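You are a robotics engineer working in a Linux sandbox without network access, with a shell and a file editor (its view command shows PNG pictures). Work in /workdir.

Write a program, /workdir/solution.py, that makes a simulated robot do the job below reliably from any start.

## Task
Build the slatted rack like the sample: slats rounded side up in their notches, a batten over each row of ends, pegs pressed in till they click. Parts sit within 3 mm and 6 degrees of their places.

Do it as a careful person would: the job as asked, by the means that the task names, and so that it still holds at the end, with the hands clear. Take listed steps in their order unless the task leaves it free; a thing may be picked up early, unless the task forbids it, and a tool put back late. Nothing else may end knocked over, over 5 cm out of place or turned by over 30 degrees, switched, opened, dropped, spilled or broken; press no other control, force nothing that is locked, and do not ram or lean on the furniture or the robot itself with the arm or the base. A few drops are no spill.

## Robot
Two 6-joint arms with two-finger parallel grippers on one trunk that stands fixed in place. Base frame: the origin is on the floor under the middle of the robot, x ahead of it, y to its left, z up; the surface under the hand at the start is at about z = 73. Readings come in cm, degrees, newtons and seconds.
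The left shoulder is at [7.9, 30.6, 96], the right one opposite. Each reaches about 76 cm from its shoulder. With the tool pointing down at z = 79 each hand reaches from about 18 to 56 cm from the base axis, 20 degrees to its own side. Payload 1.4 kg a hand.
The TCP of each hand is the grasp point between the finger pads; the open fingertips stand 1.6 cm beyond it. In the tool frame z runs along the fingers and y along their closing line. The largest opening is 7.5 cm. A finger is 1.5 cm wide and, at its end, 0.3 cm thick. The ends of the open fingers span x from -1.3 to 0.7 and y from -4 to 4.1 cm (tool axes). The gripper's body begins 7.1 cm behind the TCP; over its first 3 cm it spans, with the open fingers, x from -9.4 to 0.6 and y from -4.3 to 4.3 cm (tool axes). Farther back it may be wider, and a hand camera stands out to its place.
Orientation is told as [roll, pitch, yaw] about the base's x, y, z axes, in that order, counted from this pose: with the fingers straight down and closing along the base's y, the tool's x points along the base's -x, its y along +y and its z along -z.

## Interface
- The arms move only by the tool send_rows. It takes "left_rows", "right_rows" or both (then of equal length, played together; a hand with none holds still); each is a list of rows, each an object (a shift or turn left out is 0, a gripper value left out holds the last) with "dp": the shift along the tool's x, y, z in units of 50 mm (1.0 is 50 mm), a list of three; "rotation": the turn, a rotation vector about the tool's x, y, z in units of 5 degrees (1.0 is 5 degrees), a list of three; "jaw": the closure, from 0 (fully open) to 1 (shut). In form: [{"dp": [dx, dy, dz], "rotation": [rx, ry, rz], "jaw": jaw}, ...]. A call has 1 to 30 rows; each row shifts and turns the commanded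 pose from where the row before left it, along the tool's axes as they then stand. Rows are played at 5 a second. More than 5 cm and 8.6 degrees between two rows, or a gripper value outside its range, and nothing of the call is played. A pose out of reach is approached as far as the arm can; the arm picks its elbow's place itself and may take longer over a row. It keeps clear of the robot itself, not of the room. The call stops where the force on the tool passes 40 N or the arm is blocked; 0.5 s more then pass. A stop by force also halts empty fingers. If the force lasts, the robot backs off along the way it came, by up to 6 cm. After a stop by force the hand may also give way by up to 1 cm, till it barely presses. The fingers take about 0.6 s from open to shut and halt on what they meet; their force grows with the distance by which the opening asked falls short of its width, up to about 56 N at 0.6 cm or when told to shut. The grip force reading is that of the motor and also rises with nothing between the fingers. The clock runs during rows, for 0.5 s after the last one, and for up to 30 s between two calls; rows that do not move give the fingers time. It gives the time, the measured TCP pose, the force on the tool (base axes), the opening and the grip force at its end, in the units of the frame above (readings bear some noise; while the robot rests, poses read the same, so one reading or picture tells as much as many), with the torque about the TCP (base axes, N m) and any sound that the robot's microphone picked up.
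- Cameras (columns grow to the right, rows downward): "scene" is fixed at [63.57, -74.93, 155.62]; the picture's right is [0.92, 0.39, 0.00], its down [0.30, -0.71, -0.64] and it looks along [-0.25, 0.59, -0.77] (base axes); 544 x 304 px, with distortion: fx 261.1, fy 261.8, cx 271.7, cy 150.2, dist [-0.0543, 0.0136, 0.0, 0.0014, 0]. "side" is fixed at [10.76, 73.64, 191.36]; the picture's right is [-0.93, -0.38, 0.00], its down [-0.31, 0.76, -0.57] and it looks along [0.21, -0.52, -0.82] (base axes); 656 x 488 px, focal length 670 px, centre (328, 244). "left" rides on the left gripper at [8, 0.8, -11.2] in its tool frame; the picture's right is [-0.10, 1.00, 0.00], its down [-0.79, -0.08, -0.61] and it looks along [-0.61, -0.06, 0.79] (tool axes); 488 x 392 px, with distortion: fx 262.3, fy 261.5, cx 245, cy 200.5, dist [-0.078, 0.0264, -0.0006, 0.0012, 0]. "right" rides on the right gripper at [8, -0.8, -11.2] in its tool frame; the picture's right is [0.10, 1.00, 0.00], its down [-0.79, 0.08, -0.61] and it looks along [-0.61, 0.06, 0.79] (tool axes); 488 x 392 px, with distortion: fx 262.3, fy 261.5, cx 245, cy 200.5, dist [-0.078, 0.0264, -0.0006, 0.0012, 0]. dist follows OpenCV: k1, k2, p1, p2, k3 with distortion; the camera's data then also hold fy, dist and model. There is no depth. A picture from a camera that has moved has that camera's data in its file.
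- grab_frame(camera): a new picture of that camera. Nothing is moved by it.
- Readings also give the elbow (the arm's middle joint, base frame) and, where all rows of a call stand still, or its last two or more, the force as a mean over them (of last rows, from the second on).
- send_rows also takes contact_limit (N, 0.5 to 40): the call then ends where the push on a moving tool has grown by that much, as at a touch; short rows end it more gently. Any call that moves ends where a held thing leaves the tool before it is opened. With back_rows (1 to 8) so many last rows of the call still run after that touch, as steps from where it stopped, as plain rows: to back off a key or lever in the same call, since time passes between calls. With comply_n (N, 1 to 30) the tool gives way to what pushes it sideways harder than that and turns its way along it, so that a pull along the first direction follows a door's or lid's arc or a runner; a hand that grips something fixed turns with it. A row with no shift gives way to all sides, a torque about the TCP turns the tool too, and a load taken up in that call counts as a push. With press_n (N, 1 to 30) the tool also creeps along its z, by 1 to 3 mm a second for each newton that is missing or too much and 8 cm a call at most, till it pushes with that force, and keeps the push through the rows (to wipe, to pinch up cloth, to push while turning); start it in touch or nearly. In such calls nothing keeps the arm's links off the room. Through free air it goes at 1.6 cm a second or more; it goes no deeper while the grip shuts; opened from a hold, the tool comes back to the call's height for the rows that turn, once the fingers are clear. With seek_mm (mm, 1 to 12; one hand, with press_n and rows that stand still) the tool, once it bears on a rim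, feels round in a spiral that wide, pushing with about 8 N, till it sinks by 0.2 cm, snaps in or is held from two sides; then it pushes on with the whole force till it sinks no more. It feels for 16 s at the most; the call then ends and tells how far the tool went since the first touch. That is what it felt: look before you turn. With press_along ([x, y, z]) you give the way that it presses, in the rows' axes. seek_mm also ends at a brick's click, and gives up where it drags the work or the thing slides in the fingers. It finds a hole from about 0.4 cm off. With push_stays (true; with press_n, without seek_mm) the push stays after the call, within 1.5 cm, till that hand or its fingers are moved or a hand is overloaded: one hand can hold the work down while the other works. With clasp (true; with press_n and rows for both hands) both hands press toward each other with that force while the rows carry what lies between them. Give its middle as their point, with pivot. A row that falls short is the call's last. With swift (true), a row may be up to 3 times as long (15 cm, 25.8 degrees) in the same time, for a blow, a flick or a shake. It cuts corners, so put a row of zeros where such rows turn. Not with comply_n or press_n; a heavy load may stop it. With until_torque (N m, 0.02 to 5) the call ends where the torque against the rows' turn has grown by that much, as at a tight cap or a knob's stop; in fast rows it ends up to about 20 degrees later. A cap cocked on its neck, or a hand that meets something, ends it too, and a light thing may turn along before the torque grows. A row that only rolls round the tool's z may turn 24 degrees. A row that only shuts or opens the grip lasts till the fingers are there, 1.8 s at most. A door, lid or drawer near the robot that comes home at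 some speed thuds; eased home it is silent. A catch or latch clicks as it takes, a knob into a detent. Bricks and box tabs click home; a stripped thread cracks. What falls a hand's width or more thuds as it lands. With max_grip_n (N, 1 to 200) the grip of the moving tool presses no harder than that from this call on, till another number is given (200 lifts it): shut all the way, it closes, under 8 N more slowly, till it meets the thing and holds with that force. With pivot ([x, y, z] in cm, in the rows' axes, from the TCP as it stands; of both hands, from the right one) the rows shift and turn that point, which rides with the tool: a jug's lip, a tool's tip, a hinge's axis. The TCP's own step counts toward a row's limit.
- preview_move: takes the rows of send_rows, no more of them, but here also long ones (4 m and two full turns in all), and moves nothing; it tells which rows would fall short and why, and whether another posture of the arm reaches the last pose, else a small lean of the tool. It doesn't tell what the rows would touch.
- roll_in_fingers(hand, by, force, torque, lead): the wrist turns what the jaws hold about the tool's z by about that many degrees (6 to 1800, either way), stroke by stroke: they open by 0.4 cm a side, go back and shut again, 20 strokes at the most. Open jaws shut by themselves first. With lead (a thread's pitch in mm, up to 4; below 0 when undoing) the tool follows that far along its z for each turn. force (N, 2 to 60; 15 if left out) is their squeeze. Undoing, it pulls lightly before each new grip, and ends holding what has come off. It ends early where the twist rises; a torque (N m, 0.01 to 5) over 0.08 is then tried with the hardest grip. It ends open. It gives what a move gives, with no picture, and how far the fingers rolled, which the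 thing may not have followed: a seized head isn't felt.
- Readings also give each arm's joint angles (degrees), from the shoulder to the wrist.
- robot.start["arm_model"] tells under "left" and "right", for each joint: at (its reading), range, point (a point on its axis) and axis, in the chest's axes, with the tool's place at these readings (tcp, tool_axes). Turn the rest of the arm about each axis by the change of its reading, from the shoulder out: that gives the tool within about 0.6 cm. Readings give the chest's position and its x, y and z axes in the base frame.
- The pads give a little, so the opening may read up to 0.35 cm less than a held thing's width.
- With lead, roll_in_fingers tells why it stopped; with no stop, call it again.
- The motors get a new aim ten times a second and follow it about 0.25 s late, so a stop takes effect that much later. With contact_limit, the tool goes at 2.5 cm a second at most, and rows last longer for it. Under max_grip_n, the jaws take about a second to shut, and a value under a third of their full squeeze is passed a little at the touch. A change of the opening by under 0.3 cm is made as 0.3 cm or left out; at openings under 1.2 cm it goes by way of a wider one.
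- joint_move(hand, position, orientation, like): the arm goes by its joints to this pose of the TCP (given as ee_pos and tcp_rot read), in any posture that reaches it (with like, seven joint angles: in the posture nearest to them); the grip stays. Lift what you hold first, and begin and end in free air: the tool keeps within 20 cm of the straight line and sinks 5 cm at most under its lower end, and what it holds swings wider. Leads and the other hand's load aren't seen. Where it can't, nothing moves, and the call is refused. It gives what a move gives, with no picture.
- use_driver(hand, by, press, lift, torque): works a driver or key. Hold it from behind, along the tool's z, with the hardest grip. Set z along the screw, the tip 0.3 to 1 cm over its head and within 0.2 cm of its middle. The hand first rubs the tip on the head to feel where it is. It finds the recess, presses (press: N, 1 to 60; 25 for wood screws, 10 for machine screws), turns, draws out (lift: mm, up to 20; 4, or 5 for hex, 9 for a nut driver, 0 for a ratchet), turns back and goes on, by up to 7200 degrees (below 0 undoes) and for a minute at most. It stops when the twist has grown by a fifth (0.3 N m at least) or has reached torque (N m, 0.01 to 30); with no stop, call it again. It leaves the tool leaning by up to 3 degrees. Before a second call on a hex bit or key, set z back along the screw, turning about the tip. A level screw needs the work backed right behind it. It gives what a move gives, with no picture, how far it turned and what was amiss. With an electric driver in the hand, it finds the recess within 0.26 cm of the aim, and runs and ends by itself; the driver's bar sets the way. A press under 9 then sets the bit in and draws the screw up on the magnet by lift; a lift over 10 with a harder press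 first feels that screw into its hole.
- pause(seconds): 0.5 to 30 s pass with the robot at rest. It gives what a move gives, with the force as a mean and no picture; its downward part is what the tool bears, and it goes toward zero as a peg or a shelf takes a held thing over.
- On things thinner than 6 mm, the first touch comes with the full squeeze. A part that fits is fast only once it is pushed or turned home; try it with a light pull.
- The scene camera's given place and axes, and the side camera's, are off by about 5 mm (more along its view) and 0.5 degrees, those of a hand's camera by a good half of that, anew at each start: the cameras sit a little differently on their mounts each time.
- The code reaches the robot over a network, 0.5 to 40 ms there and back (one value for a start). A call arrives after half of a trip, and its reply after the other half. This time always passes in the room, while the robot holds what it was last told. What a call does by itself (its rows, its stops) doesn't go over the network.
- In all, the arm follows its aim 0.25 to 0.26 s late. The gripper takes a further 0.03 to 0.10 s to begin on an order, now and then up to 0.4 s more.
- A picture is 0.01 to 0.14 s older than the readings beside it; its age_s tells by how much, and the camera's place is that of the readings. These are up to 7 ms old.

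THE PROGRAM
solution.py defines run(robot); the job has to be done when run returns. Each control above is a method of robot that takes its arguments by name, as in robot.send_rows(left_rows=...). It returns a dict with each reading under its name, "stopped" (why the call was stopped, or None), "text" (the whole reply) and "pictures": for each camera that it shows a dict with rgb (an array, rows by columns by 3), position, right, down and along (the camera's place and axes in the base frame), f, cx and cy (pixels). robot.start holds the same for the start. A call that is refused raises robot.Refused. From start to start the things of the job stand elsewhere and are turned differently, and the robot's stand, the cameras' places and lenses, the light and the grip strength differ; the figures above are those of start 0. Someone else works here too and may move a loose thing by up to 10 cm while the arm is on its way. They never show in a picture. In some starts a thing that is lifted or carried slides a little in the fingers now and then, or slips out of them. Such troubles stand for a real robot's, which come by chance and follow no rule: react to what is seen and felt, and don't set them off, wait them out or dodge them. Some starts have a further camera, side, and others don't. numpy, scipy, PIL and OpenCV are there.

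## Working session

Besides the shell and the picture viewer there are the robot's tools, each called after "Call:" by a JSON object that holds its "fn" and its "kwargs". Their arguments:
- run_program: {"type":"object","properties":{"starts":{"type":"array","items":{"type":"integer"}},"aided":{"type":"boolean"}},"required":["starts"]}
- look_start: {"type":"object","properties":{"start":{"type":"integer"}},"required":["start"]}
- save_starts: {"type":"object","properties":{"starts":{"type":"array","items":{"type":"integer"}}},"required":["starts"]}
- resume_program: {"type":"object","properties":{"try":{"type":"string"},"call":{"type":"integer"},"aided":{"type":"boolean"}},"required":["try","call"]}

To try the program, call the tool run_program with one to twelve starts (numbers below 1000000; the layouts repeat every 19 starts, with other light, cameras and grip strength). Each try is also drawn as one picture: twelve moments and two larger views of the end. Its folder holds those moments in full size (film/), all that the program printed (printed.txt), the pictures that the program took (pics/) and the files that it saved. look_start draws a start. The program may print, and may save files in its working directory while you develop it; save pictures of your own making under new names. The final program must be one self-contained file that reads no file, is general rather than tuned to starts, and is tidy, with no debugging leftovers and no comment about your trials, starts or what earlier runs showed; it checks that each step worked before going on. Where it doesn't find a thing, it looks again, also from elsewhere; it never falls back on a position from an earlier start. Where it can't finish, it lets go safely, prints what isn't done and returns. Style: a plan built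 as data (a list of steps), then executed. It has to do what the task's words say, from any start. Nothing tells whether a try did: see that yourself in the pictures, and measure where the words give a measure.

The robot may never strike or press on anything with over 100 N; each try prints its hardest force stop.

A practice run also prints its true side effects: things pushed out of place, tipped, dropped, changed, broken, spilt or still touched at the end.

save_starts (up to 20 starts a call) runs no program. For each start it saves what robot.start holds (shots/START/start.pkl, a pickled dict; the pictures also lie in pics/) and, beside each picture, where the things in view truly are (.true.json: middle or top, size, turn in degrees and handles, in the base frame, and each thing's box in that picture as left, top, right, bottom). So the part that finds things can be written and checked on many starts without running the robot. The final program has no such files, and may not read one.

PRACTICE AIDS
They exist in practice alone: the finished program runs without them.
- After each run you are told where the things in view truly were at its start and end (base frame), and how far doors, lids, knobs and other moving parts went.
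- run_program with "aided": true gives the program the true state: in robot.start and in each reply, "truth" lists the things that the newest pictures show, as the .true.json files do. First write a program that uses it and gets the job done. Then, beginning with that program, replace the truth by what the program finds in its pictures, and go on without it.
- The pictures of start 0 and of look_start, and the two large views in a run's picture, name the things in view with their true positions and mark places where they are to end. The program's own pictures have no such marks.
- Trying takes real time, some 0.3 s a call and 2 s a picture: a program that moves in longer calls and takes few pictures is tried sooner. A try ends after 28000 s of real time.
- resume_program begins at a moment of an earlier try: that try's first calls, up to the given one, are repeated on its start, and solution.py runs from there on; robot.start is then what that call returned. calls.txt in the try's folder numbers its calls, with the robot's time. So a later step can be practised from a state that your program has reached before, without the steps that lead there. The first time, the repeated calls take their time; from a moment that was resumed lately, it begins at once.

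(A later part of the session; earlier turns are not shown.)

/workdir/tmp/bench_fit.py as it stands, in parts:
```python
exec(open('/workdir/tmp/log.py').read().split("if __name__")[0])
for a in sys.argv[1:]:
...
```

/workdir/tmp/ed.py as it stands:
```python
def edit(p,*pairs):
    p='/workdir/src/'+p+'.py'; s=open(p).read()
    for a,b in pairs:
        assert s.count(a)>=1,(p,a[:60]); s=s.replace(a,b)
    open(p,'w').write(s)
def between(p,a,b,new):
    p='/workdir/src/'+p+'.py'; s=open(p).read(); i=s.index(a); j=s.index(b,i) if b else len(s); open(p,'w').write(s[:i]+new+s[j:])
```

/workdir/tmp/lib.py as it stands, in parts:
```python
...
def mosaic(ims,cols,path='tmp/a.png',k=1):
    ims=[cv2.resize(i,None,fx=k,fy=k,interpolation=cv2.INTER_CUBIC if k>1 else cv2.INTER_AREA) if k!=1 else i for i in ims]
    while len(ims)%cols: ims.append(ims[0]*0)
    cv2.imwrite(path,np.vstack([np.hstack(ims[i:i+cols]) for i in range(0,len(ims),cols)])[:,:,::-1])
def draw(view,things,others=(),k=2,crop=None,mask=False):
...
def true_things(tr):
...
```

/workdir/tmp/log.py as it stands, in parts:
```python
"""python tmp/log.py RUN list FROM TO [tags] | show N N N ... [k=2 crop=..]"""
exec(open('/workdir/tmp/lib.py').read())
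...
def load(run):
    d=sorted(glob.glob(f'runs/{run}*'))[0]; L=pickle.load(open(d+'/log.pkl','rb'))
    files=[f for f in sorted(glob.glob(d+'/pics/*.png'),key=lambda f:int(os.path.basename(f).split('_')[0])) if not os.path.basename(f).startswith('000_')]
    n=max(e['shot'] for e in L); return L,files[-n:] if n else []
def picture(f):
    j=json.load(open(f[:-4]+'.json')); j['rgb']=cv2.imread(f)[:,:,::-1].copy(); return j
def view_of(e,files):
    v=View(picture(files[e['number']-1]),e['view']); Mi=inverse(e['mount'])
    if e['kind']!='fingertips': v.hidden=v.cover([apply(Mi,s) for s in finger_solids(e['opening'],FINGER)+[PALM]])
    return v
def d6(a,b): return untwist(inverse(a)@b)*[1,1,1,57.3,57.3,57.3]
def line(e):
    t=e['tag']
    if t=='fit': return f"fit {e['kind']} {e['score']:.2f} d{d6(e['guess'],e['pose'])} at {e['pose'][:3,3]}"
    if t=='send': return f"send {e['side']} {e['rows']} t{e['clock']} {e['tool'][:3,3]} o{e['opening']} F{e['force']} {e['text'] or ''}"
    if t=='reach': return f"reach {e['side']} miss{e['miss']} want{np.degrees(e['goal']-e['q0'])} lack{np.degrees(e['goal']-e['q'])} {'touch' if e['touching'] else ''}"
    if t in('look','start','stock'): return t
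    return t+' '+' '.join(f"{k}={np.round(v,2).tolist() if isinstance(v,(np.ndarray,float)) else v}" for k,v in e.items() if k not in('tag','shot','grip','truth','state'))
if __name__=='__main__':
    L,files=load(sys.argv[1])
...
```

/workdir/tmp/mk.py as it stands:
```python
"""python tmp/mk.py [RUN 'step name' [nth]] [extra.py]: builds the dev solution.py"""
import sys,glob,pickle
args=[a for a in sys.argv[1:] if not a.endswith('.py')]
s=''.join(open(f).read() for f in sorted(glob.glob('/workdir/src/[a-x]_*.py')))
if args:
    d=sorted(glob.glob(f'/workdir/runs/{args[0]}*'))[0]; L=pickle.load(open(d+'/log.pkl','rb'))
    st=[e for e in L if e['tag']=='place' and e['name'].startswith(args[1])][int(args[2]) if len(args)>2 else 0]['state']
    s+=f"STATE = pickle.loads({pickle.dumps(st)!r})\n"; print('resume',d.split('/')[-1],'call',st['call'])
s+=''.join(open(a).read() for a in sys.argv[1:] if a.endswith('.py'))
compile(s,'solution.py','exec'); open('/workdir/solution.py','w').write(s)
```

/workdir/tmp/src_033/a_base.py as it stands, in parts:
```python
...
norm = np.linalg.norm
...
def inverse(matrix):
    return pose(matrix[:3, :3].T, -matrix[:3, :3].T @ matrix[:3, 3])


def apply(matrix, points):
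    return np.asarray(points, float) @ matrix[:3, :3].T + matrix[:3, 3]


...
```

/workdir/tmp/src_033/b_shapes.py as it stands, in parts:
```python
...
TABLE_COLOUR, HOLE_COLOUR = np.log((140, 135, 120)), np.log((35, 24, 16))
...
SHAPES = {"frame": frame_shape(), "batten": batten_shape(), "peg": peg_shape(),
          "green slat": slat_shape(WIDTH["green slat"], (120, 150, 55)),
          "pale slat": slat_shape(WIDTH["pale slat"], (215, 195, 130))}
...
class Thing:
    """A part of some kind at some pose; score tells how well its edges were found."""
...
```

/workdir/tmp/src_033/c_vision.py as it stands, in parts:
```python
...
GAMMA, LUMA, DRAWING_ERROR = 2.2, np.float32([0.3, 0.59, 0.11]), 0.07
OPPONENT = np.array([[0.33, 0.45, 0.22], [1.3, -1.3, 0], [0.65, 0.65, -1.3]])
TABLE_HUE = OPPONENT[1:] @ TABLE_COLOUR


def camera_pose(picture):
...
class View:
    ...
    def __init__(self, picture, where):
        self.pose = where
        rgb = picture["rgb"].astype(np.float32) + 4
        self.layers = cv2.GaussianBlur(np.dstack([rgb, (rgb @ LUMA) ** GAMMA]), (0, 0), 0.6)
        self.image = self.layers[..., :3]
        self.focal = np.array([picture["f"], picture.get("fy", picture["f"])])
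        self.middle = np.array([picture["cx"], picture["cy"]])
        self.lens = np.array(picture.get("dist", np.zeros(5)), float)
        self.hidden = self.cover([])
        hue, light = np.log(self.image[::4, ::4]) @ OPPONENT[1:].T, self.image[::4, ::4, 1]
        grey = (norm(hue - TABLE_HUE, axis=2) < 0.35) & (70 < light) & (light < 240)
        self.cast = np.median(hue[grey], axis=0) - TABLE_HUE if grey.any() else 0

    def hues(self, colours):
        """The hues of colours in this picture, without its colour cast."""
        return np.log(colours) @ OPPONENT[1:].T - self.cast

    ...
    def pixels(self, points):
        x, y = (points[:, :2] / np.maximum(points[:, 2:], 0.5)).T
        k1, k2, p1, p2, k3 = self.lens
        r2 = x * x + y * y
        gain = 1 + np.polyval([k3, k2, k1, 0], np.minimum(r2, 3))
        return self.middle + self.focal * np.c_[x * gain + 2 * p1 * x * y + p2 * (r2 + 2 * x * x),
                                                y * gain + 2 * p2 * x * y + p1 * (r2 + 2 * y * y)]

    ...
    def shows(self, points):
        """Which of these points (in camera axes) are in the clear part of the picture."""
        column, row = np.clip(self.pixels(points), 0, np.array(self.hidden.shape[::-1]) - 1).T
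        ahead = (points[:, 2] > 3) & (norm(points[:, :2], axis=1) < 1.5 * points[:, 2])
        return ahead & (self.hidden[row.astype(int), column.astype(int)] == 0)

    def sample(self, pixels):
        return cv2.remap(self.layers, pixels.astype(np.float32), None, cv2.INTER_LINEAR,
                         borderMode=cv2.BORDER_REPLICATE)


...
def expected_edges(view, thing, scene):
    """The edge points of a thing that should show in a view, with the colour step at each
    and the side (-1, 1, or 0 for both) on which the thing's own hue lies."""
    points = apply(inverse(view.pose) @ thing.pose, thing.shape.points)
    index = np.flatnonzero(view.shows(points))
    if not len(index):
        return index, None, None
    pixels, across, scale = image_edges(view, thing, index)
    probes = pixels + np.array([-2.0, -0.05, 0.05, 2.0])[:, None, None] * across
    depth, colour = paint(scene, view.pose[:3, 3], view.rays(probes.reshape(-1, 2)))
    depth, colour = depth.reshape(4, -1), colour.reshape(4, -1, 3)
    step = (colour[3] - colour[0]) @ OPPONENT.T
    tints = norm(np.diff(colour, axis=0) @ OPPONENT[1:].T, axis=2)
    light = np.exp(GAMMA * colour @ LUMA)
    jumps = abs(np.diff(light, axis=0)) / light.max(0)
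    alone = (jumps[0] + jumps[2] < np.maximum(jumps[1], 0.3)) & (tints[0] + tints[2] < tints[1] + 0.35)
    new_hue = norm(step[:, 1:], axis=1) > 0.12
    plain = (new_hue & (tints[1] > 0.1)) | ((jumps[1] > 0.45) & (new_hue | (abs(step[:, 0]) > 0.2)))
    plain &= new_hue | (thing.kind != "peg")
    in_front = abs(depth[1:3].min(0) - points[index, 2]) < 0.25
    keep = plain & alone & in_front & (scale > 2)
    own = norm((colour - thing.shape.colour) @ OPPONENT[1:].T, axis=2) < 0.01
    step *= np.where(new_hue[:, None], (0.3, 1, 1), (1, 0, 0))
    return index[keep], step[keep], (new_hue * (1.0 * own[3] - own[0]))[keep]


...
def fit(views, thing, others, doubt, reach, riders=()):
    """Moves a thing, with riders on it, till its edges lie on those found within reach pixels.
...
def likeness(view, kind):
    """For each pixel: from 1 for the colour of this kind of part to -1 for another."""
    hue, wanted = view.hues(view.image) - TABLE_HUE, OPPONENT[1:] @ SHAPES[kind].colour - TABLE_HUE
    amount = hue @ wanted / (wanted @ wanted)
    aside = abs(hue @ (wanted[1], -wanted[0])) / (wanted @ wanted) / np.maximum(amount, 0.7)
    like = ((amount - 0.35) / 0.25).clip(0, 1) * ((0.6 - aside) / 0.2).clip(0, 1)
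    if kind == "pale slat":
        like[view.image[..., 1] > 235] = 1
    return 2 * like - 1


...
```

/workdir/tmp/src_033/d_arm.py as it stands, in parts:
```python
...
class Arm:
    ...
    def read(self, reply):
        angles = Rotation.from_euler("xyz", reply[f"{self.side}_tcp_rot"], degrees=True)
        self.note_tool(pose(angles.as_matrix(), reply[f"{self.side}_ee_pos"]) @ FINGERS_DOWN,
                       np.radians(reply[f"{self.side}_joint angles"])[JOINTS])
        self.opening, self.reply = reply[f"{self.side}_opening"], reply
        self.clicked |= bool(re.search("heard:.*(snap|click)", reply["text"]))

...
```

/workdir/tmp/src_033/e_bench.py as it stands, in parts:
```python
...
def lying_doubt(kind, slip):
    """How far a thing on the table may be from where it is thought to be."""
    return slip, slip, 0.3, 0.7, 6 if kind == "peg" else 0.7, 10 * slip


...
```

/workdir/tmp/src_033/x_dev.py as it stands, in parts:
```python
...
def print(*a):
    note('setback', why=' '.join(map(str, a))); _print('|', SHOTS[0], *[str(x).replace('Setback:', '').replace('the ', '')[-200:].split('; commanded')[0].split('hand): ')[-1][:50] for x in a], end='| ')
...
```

View /workdir/tmp/a.png

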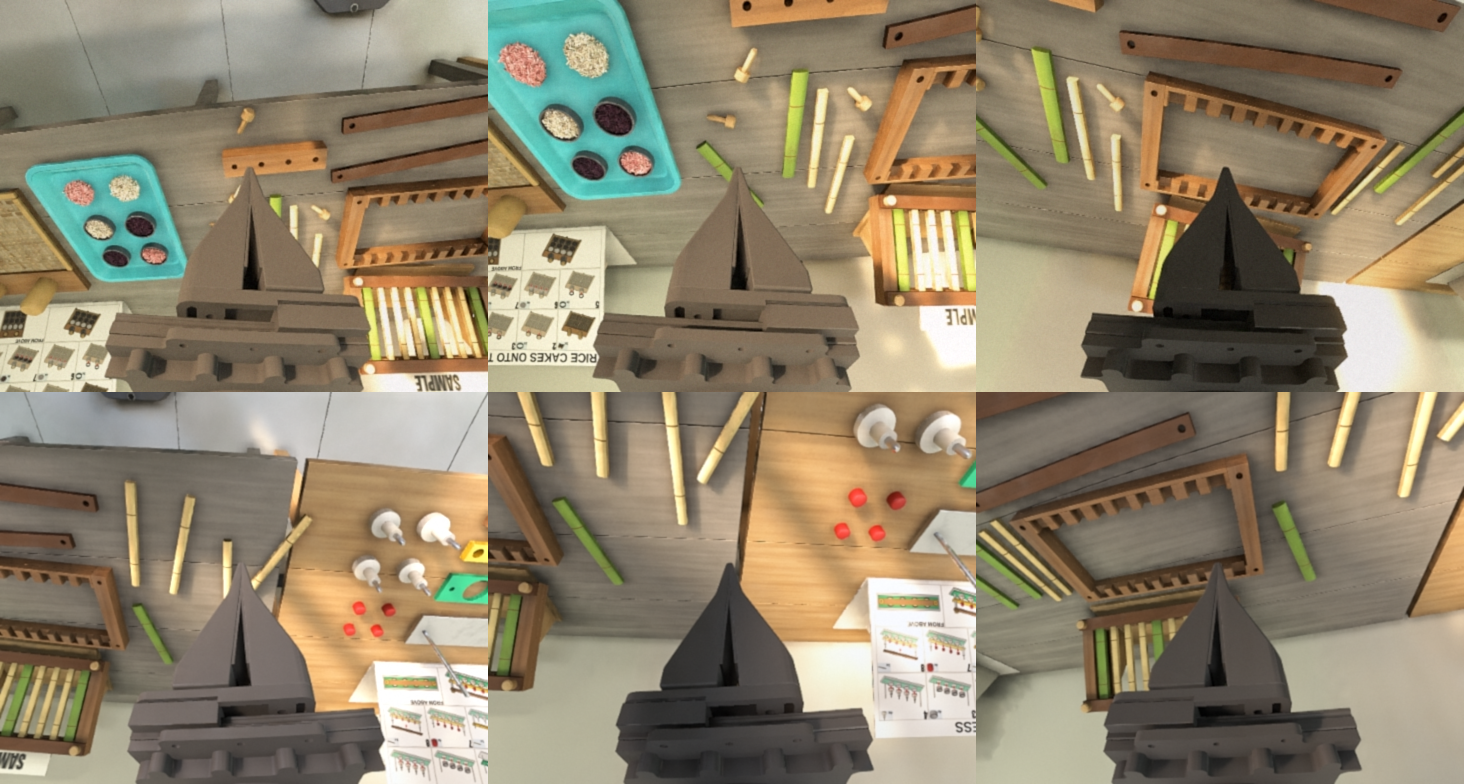

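```bash
cd /workdir && cat > tmp/t.py <<'E'
exec(open('tmp/log.py').read().split("if __name__")[0])
def shown(run,n,k=1):
    L,files=load(run)
    es=[e for e in L if e['tag']=='fit' and e['number']==n]; last={e['kind']:e for e in es}
    v=view_of(es[0],files); things=[Thing(e['kind'],e['pose']) for e in last.values()]
    others=[Thing(k,p) for k,p in es[-1]['others'] if not any(k==t.kind and norm(p[:3,3]-t.centre)<1.5 for t in things)]
    im=draw(v,things,others,k,None,True).copy(); cv2.putText(im,f'{run} {n}',(5,20),0,.6,(255,255,255),2); print(run,n,[line(e)[:60] for e in es]); return im
import collections
fails=[]
for d in sorted(glob.glob('runs/027*')):
    run=d.split('/')[1]; L=pickle.load(open(d+'/log.pkl','rb')); seen=set()
    for e in L:
        if e['tag']=='setback' and re.search('not where|not to be seen|does not lie',e['why']) and e['why'] not in seen:
            seen.add(e['why']); fails.append((run,e['shot'],e['why'][9:]))
for f in fails: print(f)
E
python tmp/t.py; cat >> tmp/log.py <<'E'
E
python - <<'E'
s=open('/workdir/tmp/log.py').read()
s=s.replace("sorted(glob.glob(f'runs/{run}*'))[0]","(glob.glob(f'runs/{run}') or sorted(glob.glob(f'runs/{run}*')))[0]")
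s=s.replace("if __name__","""def shown(run,n,k=1,crop=None,refit=False):
    L,files=load(run)
    es=[e for e in L if e['tag']=='fit' and e['number']==n]; last={e['kind']:e for e in es}
    if not es: im=cv2.resize(picture(files[n-1])['rgb'],None,fx=k,fy=k)
    else:
        v=view_of(es[0],files); things=[Thing(e['kind'],e['pose']) for e in last.values()]
        if refit:
            things=[fit([v],Thing(e['kind'],e['guess']),[Thing(*o) for o in e['others']],e['doubt'],e['reach'],[Thing(*o) for o in e['riders']]) for e in last.values()]
            print(run,n,[(t.kind,round(e['score'],2),round(float(t.score),2)) for t,e in zip(things,last.values())])
        others=[Thing(k,p) for k,p in es[-1]['others'] if not any(k==t.kind and norm(p[:3,3]-t.centre)<1.5 for t in things)]
        im=draw(v,things,others,k,crop,True).copy()
    cv2.putText(im,f'{run} {n}',(5,20),0,.6,(255,255,255),2); return im
if __name__""",1)
open('/workdir/tmp/log.py','w').write(s)
s=open('/workdir/tmp/mk.py').read()
s=s.replace("sorted(glob.glob(f'/workdir/runs/{args[0]}*'))[0]","(glob.glob(f'/workdir/runs/{args[0]}') or sorted(glob.glob(f'/workdir/runs/{args[0]}*')))[0]")
open('/workdir/tmp/mk.py','w').write(s)
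E
```

```text
('027_start1', 122, 'the peg is not where it was')
('027_start2', 41, 'the green slat is not where it was')
('027_start3', 45, 'the green slat is not where it was')
('027_start4', 23, 'the pale slat is not where it was')
('027_start4', 52, 'the pale slat is not to be seen in the fingers')
('027_start4', 115, 'the frame is not where it was')
('027_start5', 74, 'the pale slat is not where it was')
('027_start6', 37, 'the pale slat is not to be seen in the fingers')
('027_start9', 31, 'the pale slat is not where it was')
```

```bash
cd /workdir && cat > tmp/t.py <<'E'
exec(open('tmp/log.py').read().split("if __name__")[0])
mosaic([shown(f'027_start{s}',n,refit=True) for s,n in ((1,122),(2,41),(3,45),(4,23),(4,52),(5,74),(6,37),(9,31),(9,69))],3)
E
python tmp/t.py
```

```text
027_start1 122 [('peg', np.float64(0.36), 0.36)]
027_start2 41 [('green slat', np.float64(0.0), 0.0)]
027_start3 45 [('green slat', np.float64(0.02), 0.02)]
027_start4 23 [('pale slat', np.float64(0.0), 0.0)]
027_start4 52 [('frame', np.float64(0.65), 0.65), ('pale slat', 0.0, 0.0)]
027_start5 74 [('pale slat', np.float64(0.01), 0.01)]
027_start6 37 [('frame', np.float64(0.56), 0.56), ('pale slat', 0.0, 0.0)]
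027_start9 31 [('pale slat', np.float64(0.0), 0.0)]
027_start9 69 [('pale slat', np.float64(0.23), 0.23)]
```

View /workdir/tmp/a.png

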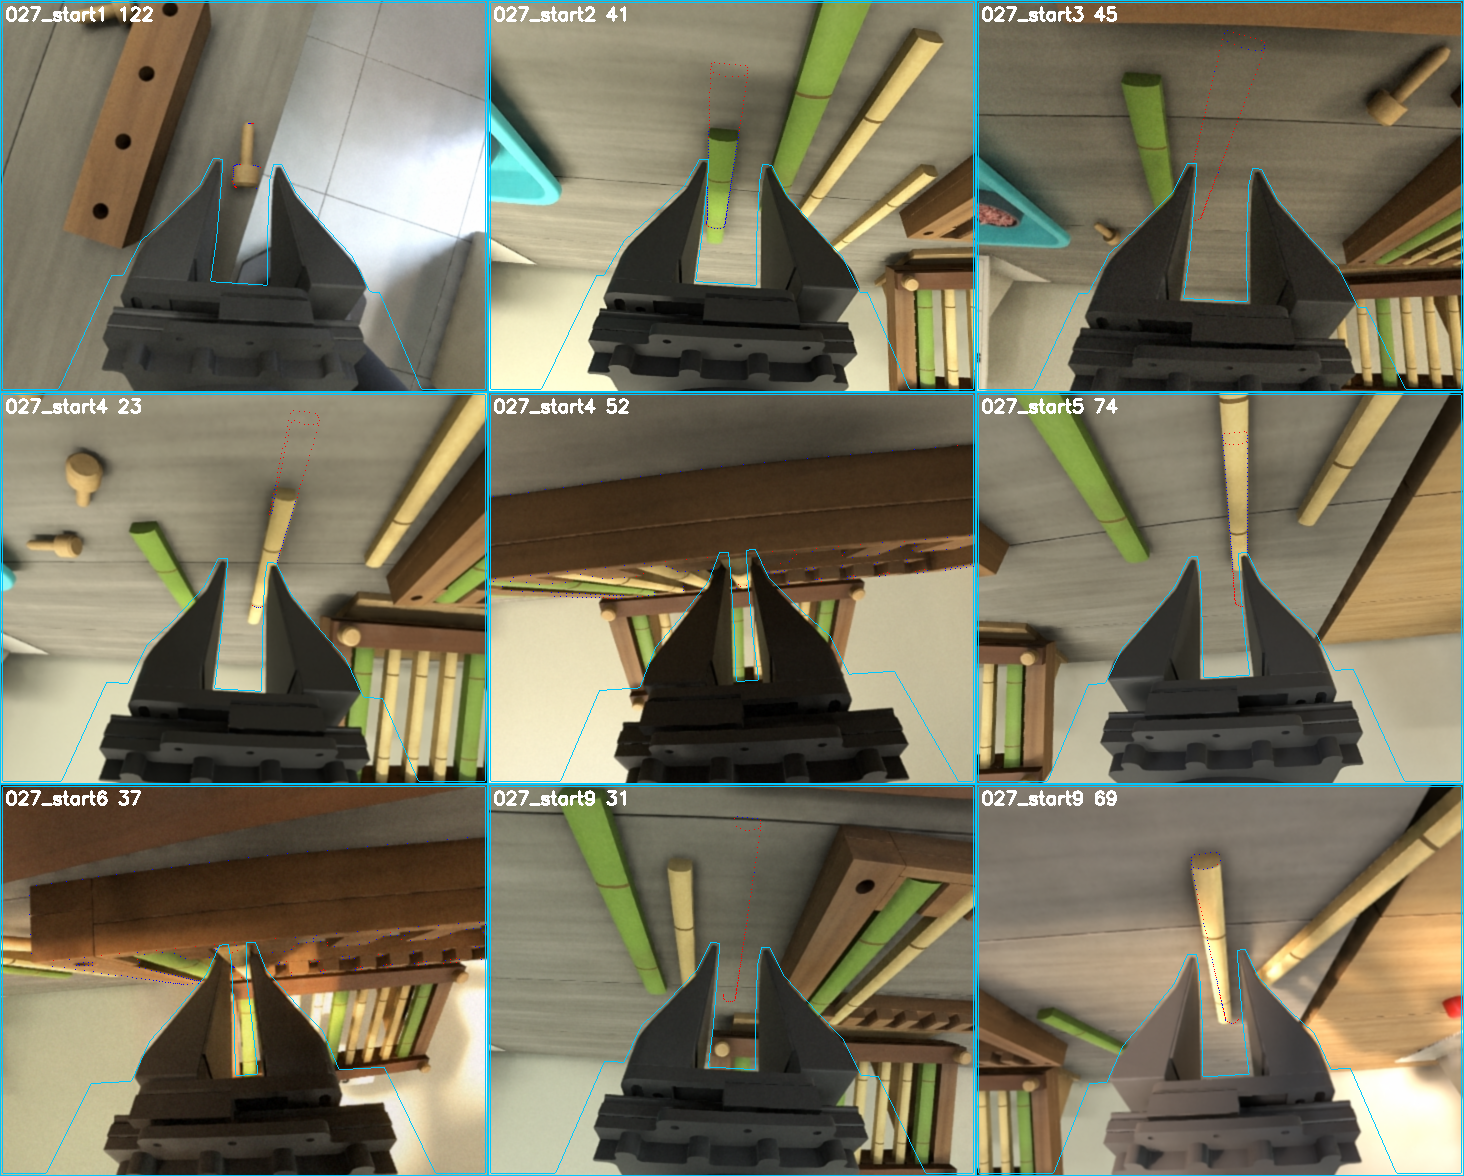

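```bash
cd /workdir && cat > tmp/scores.py <<'E'
exec(open('/workdir/tmp/log.py').read().split("if __name__")[0])
import collections
def cls(e):
    d=tuple(np.round(e['doubt'],2))
    return (e['kind'],d,e['reach'])
S=collections.defaultdict(list)
for d in sorted(glob.glob(f'runs/{sys.argv[1]}*')):
    run=d.split('/')[1]; L=pickle.load(open(d+'/log.pkl','rb'))
    for e in L:
        if e['tag']=='fit': S[cls(e)].append((float(e['score']),run.split('start')[1],e['number']))
for k,v in sorted(S.items(),key=lambda kv:kv[0][0]):
    v.sort(); s=np.array([x[0] for x in v])
    print(k[0],[float(x) for x in k[1]],k[2],len(v),np.percentile(s,[2,10,25,50,90]),' '.join(f'{r}:{n}' for _,r,n in v[:6]))
E
python tmp/scores.py 027
```

```text
batten [1.0, 1.0, 0.3, 0.7, 0.7, 10.0] 7 636 [0.01 0.02 0.09 0.67 0.99] 3:53 8:24 9:98 9:32 9:89 9:79
batten [0.7, 0.7, 0.3, 0.7, 0.7, 7.0] 20 10 [0.85 0.88 0.91 0.94 0.99] 8:110 5:135 4:105 1:82 1:107 5:113
batten [0.3, 0.3, 0.3, 0.7, 0.7, 3.0] 7 10 [0.85 0.86 0.86 0.91 0.95] 1:83 5:136 4:106 5:114 1:108 4:155
batten [0.3, 0.1, 0.3, 1.0, 3.0, 0.7] 10 11 [0.79 0.93 0.99 1.   1.  ] 8:113 4:156 8:112 3:107 4:107 1:84
batten [0.1, 0.03, 0.1, 0.3, 0.5, 0.1] 4 28 [0.61 0.7  0.79 0.85 0.93] 8:113 3:109 8:101 1:111 5:117 1:112
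batten [0.3, 0.3, 0.02, 0.1, 0.05, 0.9] 7 9 [0.84 0.9  0.93 0.94 0.96] 8:103 1:88 1:113 8:115 5:141 4:111
batten [0.1, 0.1, 0.02, 0.1, 0.05, 0.3] 3 60 [0.77 0.85 0.89 0.92 0.96] 5:221 5:177 5:221 5:186 8:103 1:115
batten [0.5, 0.5, 0.02, 0.1, 0.05, 1.5] 20 33 [0.82 0.85 0.88 0.91 0.95] 1:115 1:119 3:100 1:104 3:104 4:137
batten [0.4, 0.4, 0.02, 0.1, 0.05, 1.2] 20 18 [0.58 0.75 0.85 0.89 0.94] 5:186 5:221 5:186 5:177 8:123 8:132
batten [0.4, 0.4, 0.03, 0.1, 0.1, 1.5] 10 192 [0.03 0.07 0.15 0.36 0.93] 4:130 4:118 4:142 4:119 4:118 4:142
fingertips [0.3, 0.3, 0.3, 0.4, 0.4, 0.4] 14 111 [0.69 0.74 0.84 0.9  0.97] 2:9 10:14 1:13 8:30 7:14 6:10
frame [1.0, 1.0, 1.0, 3.0, 3.0, 3.0] 10 71 [0.02 0.1  0.35 0.64 0.78] 8:22 2:22 2:23 2:24 8:24 2:21
frame [1.0, 1.0, 1.0, 3.0, 3.0, 3.0] 14 111 [0.08 0.57 0.64 0.68 0.78] 2:16 2:14 2:13 8:13 8:14 2:15
frame [0.4, 0.4, 0.4, 1.2, 1.2, 1.2] 10 1024 [0.   0.53 0.64 0.72 0.87] 12:17 12:21 12:85 12:89 12:101 12:105
frame [0.5, 0.5, 0.4, 1.2, 1.2, 1.2] 10 612 [0.45 0.57 0.69 0.78 0.87] 4:115 4:127 4:139 1:202 3:102 3:100
green slat [0.15, 0.15, 0.15, 1.0, 0.5, 0.5] 4 668 [0.01 0.02 0.08 0.59 0.91] 2:48 2:147 2:147 2:163 2:163 2:179
green slat [1.0, 1.0, 0.3, 0.7, 0.7, 10.0] 7 488 [0.01 0.02 0.06 0.29 0.94] 8:17 2:161 2:49 7:105 5:30 9:113
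green slat [0.7, 0.7, 0.3, 0.7, 0.7, 7.0] 20 34 [0.01 0.91 0.95 0.99 1.  ] 2:41 3:45 4:68 1:17 6:25 12:25
green slat [0.3, 0.3, 0.3, 0.7, 0.7, 3.0] 7 29 [0.77 0.85 0.91 0.95 1.  ] 2:59 12:26 4:69 8:62 7:26 6:26
green slat [0.3, 0.1, 0.3, 1.0, 3.0, 0.7] 10 33 [0.48 0.69 0.83 1.   1.  ] 11:50 6:28 11:49 1:51 1:50 2:89
green slat [0.1, 0.03, 0.1, 0.3, 0.5, 0.1] 4 87 [0.53 0.64 0.85 0.94 1.  ] 1:51 1:50 11:50 6:28 5:40 3:88
green slat [0.2, 0.2, 0.3, 3.0, 2.0, 1.0] 10 34 [0.45 0.58 0.64 0.77 0.9 ] 4:22 4:22 10:23 10:23 7:61 7:61
pale slat [0.15, 0.15, 0.15, 1.0, 0.5, 0.5] 4 1258 [0.04 0.09 0.16 0.69 1.  ] 1:1 9:1 3:7 11:3 2:143 10:3
pale slat [1.0, 1.0, 0.3, 0.7, 0.7, 10.0] 7 772 [0.   0.   0.08 0.42 0.95] 1:8 10:8 11:5 11:76 11:84 11:92
pale slat [0.7, 0.7, 0.3, 0.7, 0.7, 7.0] 20 72 [0.01 0.43 0.88 0.99 1.  ] 9:31 4:23 5:74 9:97 9:78 9:106
pale slat [0.3, 0.3, 0.3, 0.7, 0.7, 3.0] 7 65 [0.25 0.88 0.92 0.98 1.  ] 9:125 9:69 9:88 8:69 3:77 3:32
pale slat [0.3, 0.1, 0.3, 1.0, 3.0, 0.7] 10 76 [0.01 0.23 0.54 0.91 1.  ] 4:52 6:37 11:65 3:65 11:63 3:41
pale slat [0.1, 0.03, 0.1, 0.3, 0.5, 0.1] 4 208 [0.26 0.71 0.92 1.   1.  ] 4:52 6:37 11:64 3:65 11:65 11:66
pale slat [0.2, 0.2, 0.3, 3.0, 2.0, 1.0] 10 60 [0.91 0.93 0.97 1.   1.  ] 11:60 3:68 3:75 1:45 9:53 1:67
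peg [1.0, 1.0, 0.3, 0.7, 6.0, 10.0] 7 1468 [0.   0.02 0.17 0.43 0.82] 1:8 1:8 1:130 1:130 1:156 1:165
peg [0.7, 0.7, 0.3, 0.7, 6.0, 7.0] 20 12 [0.48 0.49 0.52 0.67 0.83] 1:143 1:132 1:121 4:169 5:171 5:151
peg [0.3, 0.3, 0.3, 0.7, 6.0, 3.0] 7 11 [0.38 0.45 0.59 0.74 0.84] 1:122 1:133 5:144 3:122 5:152 3:114
peg [0.15, 0.15, 0.15, 1.0, 0.5, 0.5] 4 536 [0.03 0.04 0.07 0.13 0.65] 1:126 1:129 4:172 4:130 8:175 4:166
peg [0.3, 0.1, 0.3, 1.0, 0.7, 0.7] 10 18 [0.25 0.33 0.41 0.53 0.87] 5:159 5:158 1:146 1:148 3:117 1:147
peg [0.1, 0.03, 0.1, 0.3, 0.5, 0.1] 4 19 [0.37 0.49 0.54 0.65 0.89] 1:148 5:158 5:159 1:146 3:117 1:147
peg [0.2, 0.1, 0.1, 1.0, 1.0, 1.0] 7 97 [0.01 0.01 0.04 0.11 0.54] 8:171 8:151 8:141 8:171 8:181 8:151
```

```bash
cd /workdir && cat > tmp/t.py <<'E'
exec(open('tmp/log.py').read().split("if __name__")[0])
mosaic([shown(f'027_start{s}',n,k=3,crop=(165,70,325,230),refit=True) for s,n in ((1,122),(1,133),(5,144),(1,148),(5,159),(3,117),(11,65),(3,65),(11,50))],3)
E
python tmp/t.py
```

```text
027_start1 122 [('peg', np.float64(0.36), 0.36)]
027_start1 133 [('peg', np.float64(0.45), 0.45)]
027_start5 144 [('peg', np.float64(0.57), 0.57)]
027_start1 148 [('frame', np.float64(0.75), 0.75), ('peg', np.float64(0.36), 0.36)]
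027_start5 159 [('frame', np.float64(0.81), 0.81), ('peg', np.float64(0.22), 0.22)]
027_start3 117 [('frame', np.float64(0.59), 0.59), ('peg', np.float64(0.4), 0.4)]
027_start11 65 [('frame', np.float64(0.86), 0.86), ('pale slat', np.float64(0.02), 0.02)]
027_start3 65 [('frame', np.float64(0.68), 0.68), ('pale slat', np.float64(0.03), 0.03)]
027_start11 50 [('frame', np.float64(0.75), 0.75), ('green slat', np.float64(0.43), 0.43)]
```

View /workdir/tmp/a.png

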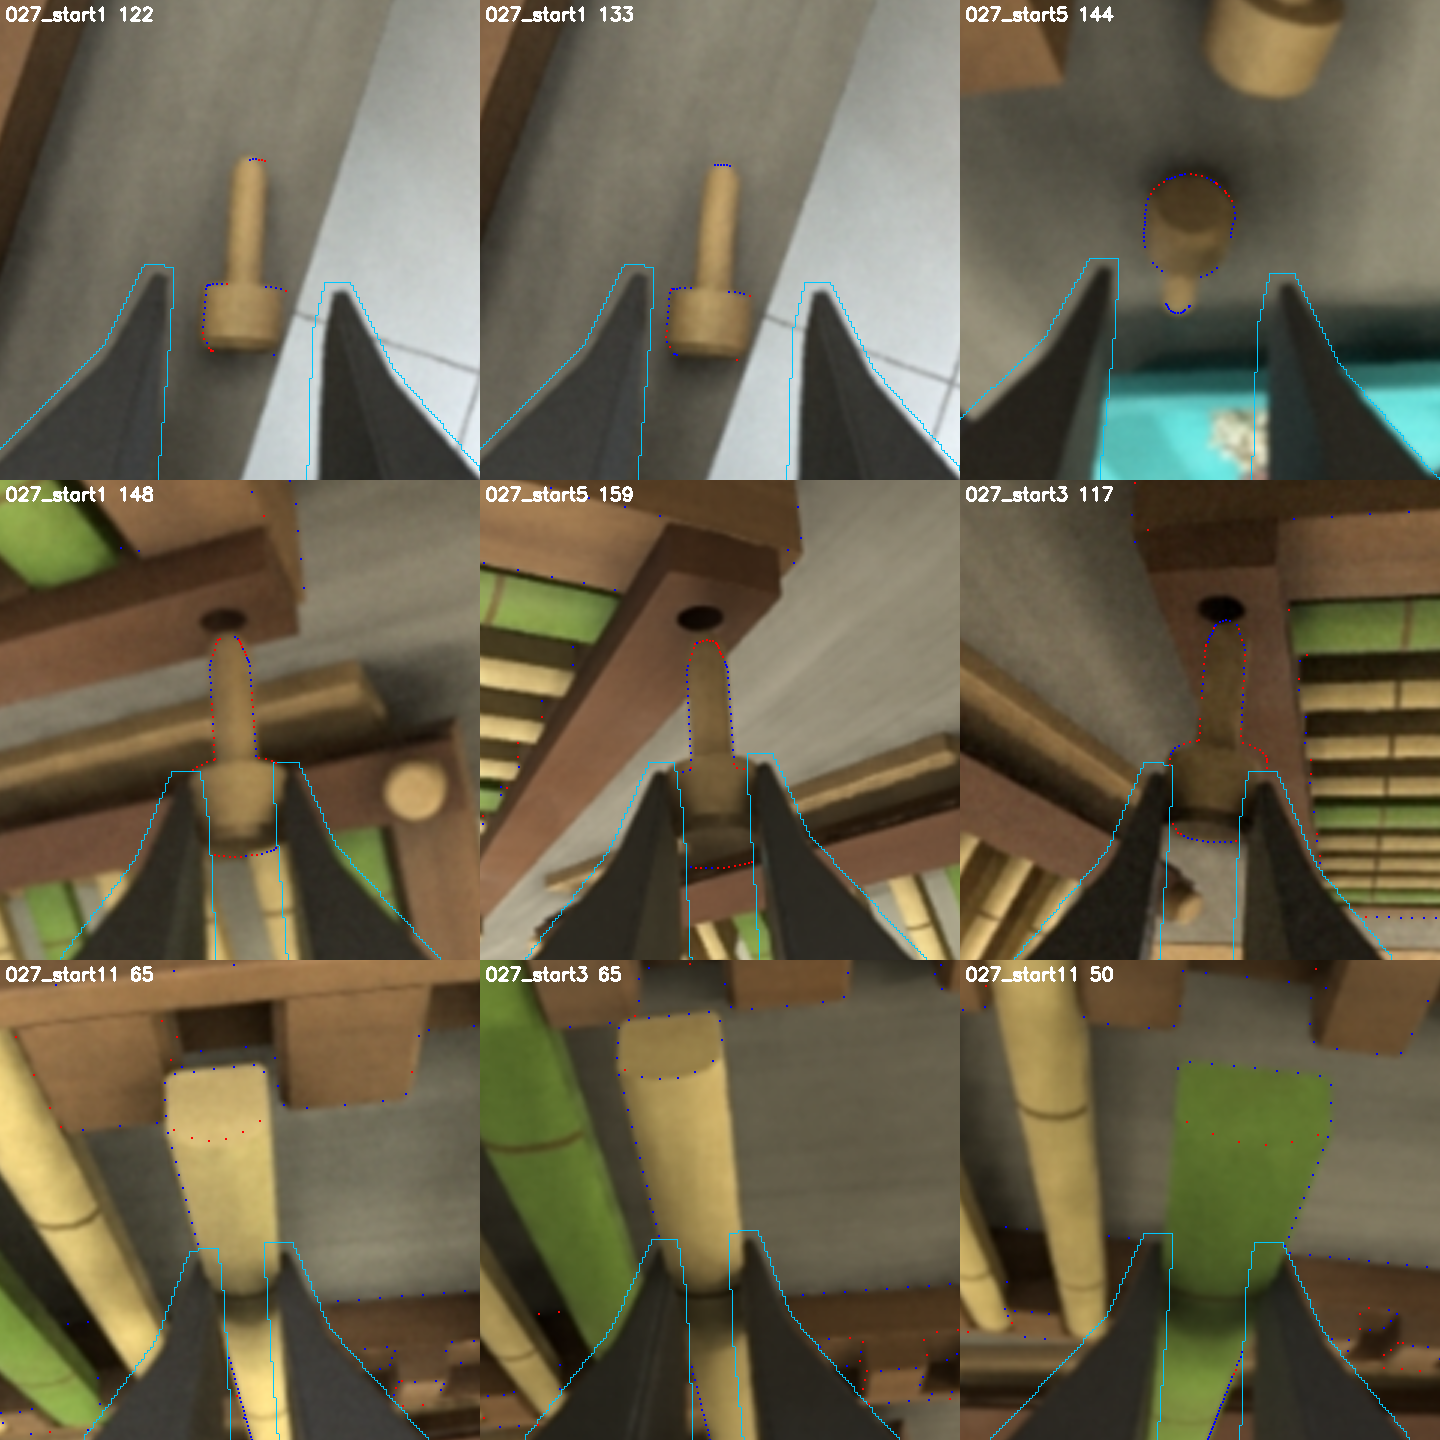

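```bash
cd /workdir && cat > tmp/t.py <<'E'
exec(open('tmp/log.py').read().split("if __name__")[0])
# colours of slats along their crests, by brightness
import collections
rows=collections.defaultdict(list)
for s in (6,9,2,11,5):
    L,files=load(f'027_start{s}')
    tr={}
    for e in L:
        if e['tag']=='look' and e['shot']<=8:
            for t in e['truth']: tr[tuple(t['centre'])]=t
    things=true_things(tr.values())
    for n in range(1,9):
        es=[e for e in L if e['tag']=='fit' and e['number']==n and e['shot']>=9]
        if not es: continue
        v=view_of(es[-1],files)
        for t in things:
            if t.kind!='pale slat': continue
            seen=fit([v],t,[],lying_doubt(t.kind,1),10)
            p=apply(inverse(v.pose)@seen.pose,[(x,0,1.1) for x in np.linspace(-8,8,30)]); p=p[v.shows(p)&(norm(p,axis=1)<45)]
            if len(p)>5 and (seen.score>0.3 or s==6):
                for c in v.sample(v.pixels(p)[:,None])[:,0,:3]: rows[s,int(c[1]//15)].append(np.r_[c-4,v.hues(c)-TABLE_HUE])
print('wanted',OPPONENT[1:]@SHAPES['pale slat'].colour-TABLE_HUE)
for k in sorted(rows):
    if len(rows[k])>8: print(k,len(rows[k]),np.median(rows[k],0))
E
python tmp/t.py
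```

```text
wanted [0.08 0.41]
(5, 12) 9 [213.35 186.55 123.96   0.15   0.47]
(5, 13) 43 [227.1  203.09 134.64   0.1    0.39]
(5, 14) 46 [237.1  213.71 141.2    0.07   0.37]
(5, 15) 38 [243.92 229.22 155.7    0.03   0.29]
(5, 16) 17 [254.65 238.16 166.21   0.01   0.26]
(6, 10) 22 [187.13 156.7   91.81   0.12   0.45]
(6, 11) 36 [200.45 169.2   99.68   0.14   0.48]
(6, 12) 28 [210.1  180.09 106.92   0.14   0.51]
(6, 14) 27 [247.61 212.15 129.05   0.07   0.4 ]
(6, 15) 25 [254.15 223.98 145.51  -0.03   0.31]
(6, 16) 27 [247.7  241.53 194.05  -0.1   -0.03]
(6, 17) 14 [254.92 253.62 184.91  -0.14   0.06]
(9, 9) 11 [164.13 140.13  89.26   0.12   0.48]
(9, 10) 16 [180.48 153.41  99.26   0.13   0.47]
(9, 11) 33 [198.31 171.03 111.68   0.11   0.45]
(9, 12) 66 [210.85 183.89 119.93   0.12   0.47]
(9, 13) 96 [220.54 197.23 128.56   0.1    0.41]
(9, 14) 43 [233.76 213.01 139.26   0.08   0.4 ]
(9, 15) 16 [253.76 227.39 154.25   0.05   0.37]
(9, 16) 13 [254.83 242.65 173.53  -0.02   0.27]
(11, 12) 10 [216.15 187.1  112.86   0.12   0.43]
(11, 13) 39 [231.4  201.66 122.08   0.12   0.42]
(11, 14) 40 [241.91 213.96 132.16   0.12   0.44]
(11, 15) 32 [252.57 227.4  143.6    0.11   0.43]
(11, 16) 39 [254.87 240.42 151.82   0.05   0.39]
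```

```bash
cd /workdir && cat > tmp/e.py <<'E'
exec(open('/workdir/tmp/ed.py').read())
edit('c_vision',
("""        rgb = picture["rgb"].astype(np.float32) + 4
        self.layers = cv2.GaussianBlur(np.dstack([rgb, (rgb @ LUMA) ** GAMMA]), (0, 0), 0.6)
""","""        rgb = picture["rgb"].astype(np.float32) + 4
        bleached = ((rgb[..., :2].min(2, keepdims=True) - 225) / 20).clip(0, 1)
        tinted = rgb + bleached * (rgb[..., 1:2] * PALE_TINT - rgb)
        self.layers = cv2.GaussianBlur(np.dstack([tinted, (rgb @ LUMA) ** GAMMA]), (0, 0), 0.6)
"""),
("TABLE_HUE = OPPONENT[1:] @ TABLE_COLOUR\n","TABLE_HUE = OPPONENT[1:] @ TABLE_COLOUR\nPALE_TINT = np.float32([1.12, 1, 0.64])          # what glare bleaches out of pale wood\n"),
("""    alone = (jumps[0] + jumps[2] < np.maximum(jumps[1], 0.3)) & (tints[0] + tints[2] < tints[1] + 0.35)
    new_hue = norm(step[:, 1:], axis=1) > 0.12
""","""    new_hue = norm(step[:, 1:], axis=1) > 0.12
    rounded = new_hue & (tints[1] > 0.1) & thing.kind.endswith(("slat", "peg"))
    alone = rounded | (jumps[0] + jumps[2] < np.maximum(jumps[1], 0.3))
    alone &= tints[0] + tints[2] < tints[1] + 0.35
"""),
("""    if kind == "pale slat":
        like[view.image[..., 1] > 235] = 1
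""",""))
E
python tmp/e.py; cat > tmp/refit.py <<'E'
"""python tmp/refit.py RUN: refits a sample of logged close-up fits with the present code"""
exec(open('/workdir/tmp/log.py').read().split("if __name__")[0])
import collections
from multiprocessing import Pool
def one(run):
    L,files=load(run); out=[]; cnt=collections.Counter()
    for e in L:
        if e['tag']!='fit' or e['kind']=='fingertips': continue
        k=(e['kind'],tuple(float(x) for x in np.round(e['doubt'],2)))
        if k[1][:3] in((1,1,.3),(.15,.15,.15),(.4,.4,.4),(1,1,1),(.4,.4,.03)): continue
        cnt[k]+=1
        if cnt[k]>(2 if e['kind'] in('frame','batten') else 8): continue
        v=view_of(e,files)
        t=fit([v],Thing(e['kind'],e['guess']),[Thing(*o) for o in e['others']],e['doubt'],e['reach'],[Thing(*o) for o in e['riders']])
        out.append((k,run.split('start')[1],e['number'],float(e['score']),float(t.score),d6(e['pose'],t.pose)))
    return out
S=collections.defaultdict(list)
for o in sum(Pool(2).map(one,[d.split('/')[1] for d in sorted(glob.glob(f'runs/{sys.argv[1]}*'))]),[]): S[o[0]].append(o[1:])
for k,v in sorted(S.items()):
    v.sort(key=lambda o:o[3])
    print(k[0],k[1][:3],len(v),np.percentile([o[2] for o in v],[5,25,50]),np.percentile([o[3] for o in v],[5,25,50]),np.percentile([abs(o[4]) for o in v],90,axis=0),' '.join(f'{o[0]}:{o[1]}' for o in v[:4]))
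E
OMP_NUM_THREADS=1 python tmp/refit.py 027
```

```text
batten (0.1, 0.03, 0.1) 10 [0.7  0.82 0.9 ] [0.7  0.82 0.9 ] [0. 0. 0. 0. 0. 0.] 8:101 5:117 1:86 4:109
batten (0.1, 0.1, 0.02) 10 [0.86 0.93 0.94] [0.86 0.93 0.94] [0. 0. 0. 0. 0. 0.] 8:103 8:105 1:90 1:88
batten (0.3, 0.1, 0.3) 10 [0.95 1.   1.  ] [0.95 1.   1.  ] [0. 0. 0. 0. 0. 0.] 4:156 8:112 4:107 5:115
batten (0.3, 0.3, 0.02) 9 [0.86 0.93 0.94] [0.86 0.93 0.94] [0. 0. 0. 0. 0. 0.] 8:103 1:88 1:113 8:115
batten (0.3, 0.3, 0.3) 10 [0.85 0.86 0.91] [0.85 0.86 0.91] [0. 0. 0. 0. 0. 0.] 1:83 5:136 4:106 5:114
batten (0.4, 0.4, 0.02) 9 [0.85 0.86 0.89] [0.85 0.86 0.89] [0. 0. 0. 0. 0. 0.] 8:123 5:150 5:142 3:112
batten (0.5, 0.5, 0.02) 10 [0.87 0.91 0.94] [0.87 0.91 0.93] [0. 0. 0. 0. 0. 0.] 3:100 8:105 8:107 1:90
batten (0.7, 0.7, 0.3) 10 [0.86 0.91 0.94] [0.86 0.91 0.94] [0. 0. 0. 0. 0. 0.] 8:110 5:135 4:105 1:82
frame (0.5, 0.5, 0.4) 24 [0.57 0.64 0.72] [0.57 0.64 0.72] [0. 0. 0. 0. 0. 0.] 3:20 11:21 11:20 3:21
green slat (0.1, 0.03, 0.1) 80 [0.58 0.84 0.94] [0.56 0.79 0.88] [0.01 0.   0.01 0.   0.08 0.01] 1:51 4:73 1:50 11:50
green slat (0.2, 0.2, 0.3) 34 [0.53 0.64 0.77] [0.58 0.65 0.77] [0.01 0.   0.01 0.13 0.11 0.03] 4:22 4:22 7:61 7:61
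green slat (0.3, 0.1, 0.3) 33 [0.6  0.83 1.  ] [0.6  0.84 1.  ] [0.   0.   0.   0.   0.01 0.  ] 11:50 6:28 11:49 1:51
green slat (0.3, 0.3, 0.3) 29 [0.83 0.91 0.95] [0.83 0.91 0.95] [0. 0. 0. 0. 0. 0.] 2:59 12:26 4:69 8:62
green slat (0.7, 0.7, 0.3) 34 [0.52 0.95 0.99] [0.52 0.95 0.99] [0. 0. 0. 0. 0. 0.] 2:41 3:45 4:68 1:17
pale slat (0.1, 0.03, 0.1) 91 [0.51 0.91 1.  ] [0.67 0.93 1.  ] [0.01 0.01 0.02 0.03 0.03 0.02] 6:37 10:29 7:49 3:41
pale slat (0.2, 0.2, 0.3) 60 [0.92 0.97 1.  ] [0.87 0.95 1.  ] [0.03 0.02 0.05 0.67 0.38 0.06] 3:44 3:37 5:55 3:82
pale slat (0.3, 0.1, 0.3) 73 [0.04 0.55 0.9 ] [0.04 0.66 0.91] [0.04 0.01 0.05 0.09 0.17 0.04] 4:52 6:37 11:65 11:63
pale slat (0.3, 0.3, 0.3) 65 [0.79 0.92 0.98] [0.88 0.92 0.98] [0.08 0.02 0.08 0.15 0.21 0.04] 8:69 9:69 9:125 8:55
pale slat (0.7, 0.7, 0.3) 68 [0.3  0.89 1.  ] [0.74 0.91 1.  ] [0.08 0.02 0.09 0.22 0.27 0.04] 9:31 5:74 4:23 4:90
peg (0.1, 0.03, 0.1) 19 [0.42 0.54 0.65] [0.47 0.55 0.66] [0.02 0.   0.07 0.   0.05 0.  ] 5:159 5:158 1:148 1:146
peg (0.2, 0.1, 0.1) 29 [0.02 0.08 0.2 ] [0.04 0.1  0.16] [0.08 0.05 0.02 0.02 0.03 0.1 ] 8:141 8:142 8:141 8:141
peg (0.3, 0.1, 0.3) 18 [0.3  0.41 0.53] [0.36 0.44 0.53] [0.14 0.04 0.25 0.02 0.11 0.32] 5:158 1:146 1:148 5:159
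peg (0.3, 0.3, 0.3) 11 [0.41 0.59 0.74] [0.49 0.64 0.72] [0.06 0.04 0.16 0.02 0.99 0.63] 1:122 1:133 8:118 5:155
peg (0.7, 0.7, 0.3) 12 [0.48 0.52 0.67] [0.36 0.65 0.71] [0.12 0.02 0.56 0.09 2.6  0.92] 1:132 1:121 4:169 5:151
```

```bash
cd /workdir && cat > tmp/t.py <<'E'
exec(open('tmp/log.py').read().split("if __name__")[0])
mosaic([shown(f'027_start{s}',n,k=3,crop=(165,70,325,230),refit=True) for s,n in ((1,122),(1,132),(4,169),(11,65),(11,63),(4,22))],3)
E
python tmp/t.py
```

```text
027_start1 122 [('peg', np.float64(0.36), 0.42)]
027_start1 132 [('peg', np.float64(0.48), 0.22)]
027_start4 169 [('peg', np.float64(0.52), 0.6)]
027_start11 65 [('frame', np.float64(0.86), 0.86), ('pale slat', np.float64(0.02), 0.03)]
027_start11 63 [('pale slat', np.float64(0.04), 0.04)]
027_start4 22 [('frame', np.float64(0.8), 0.8), ('green slat', np.float64(0.45), 0.55)]
```

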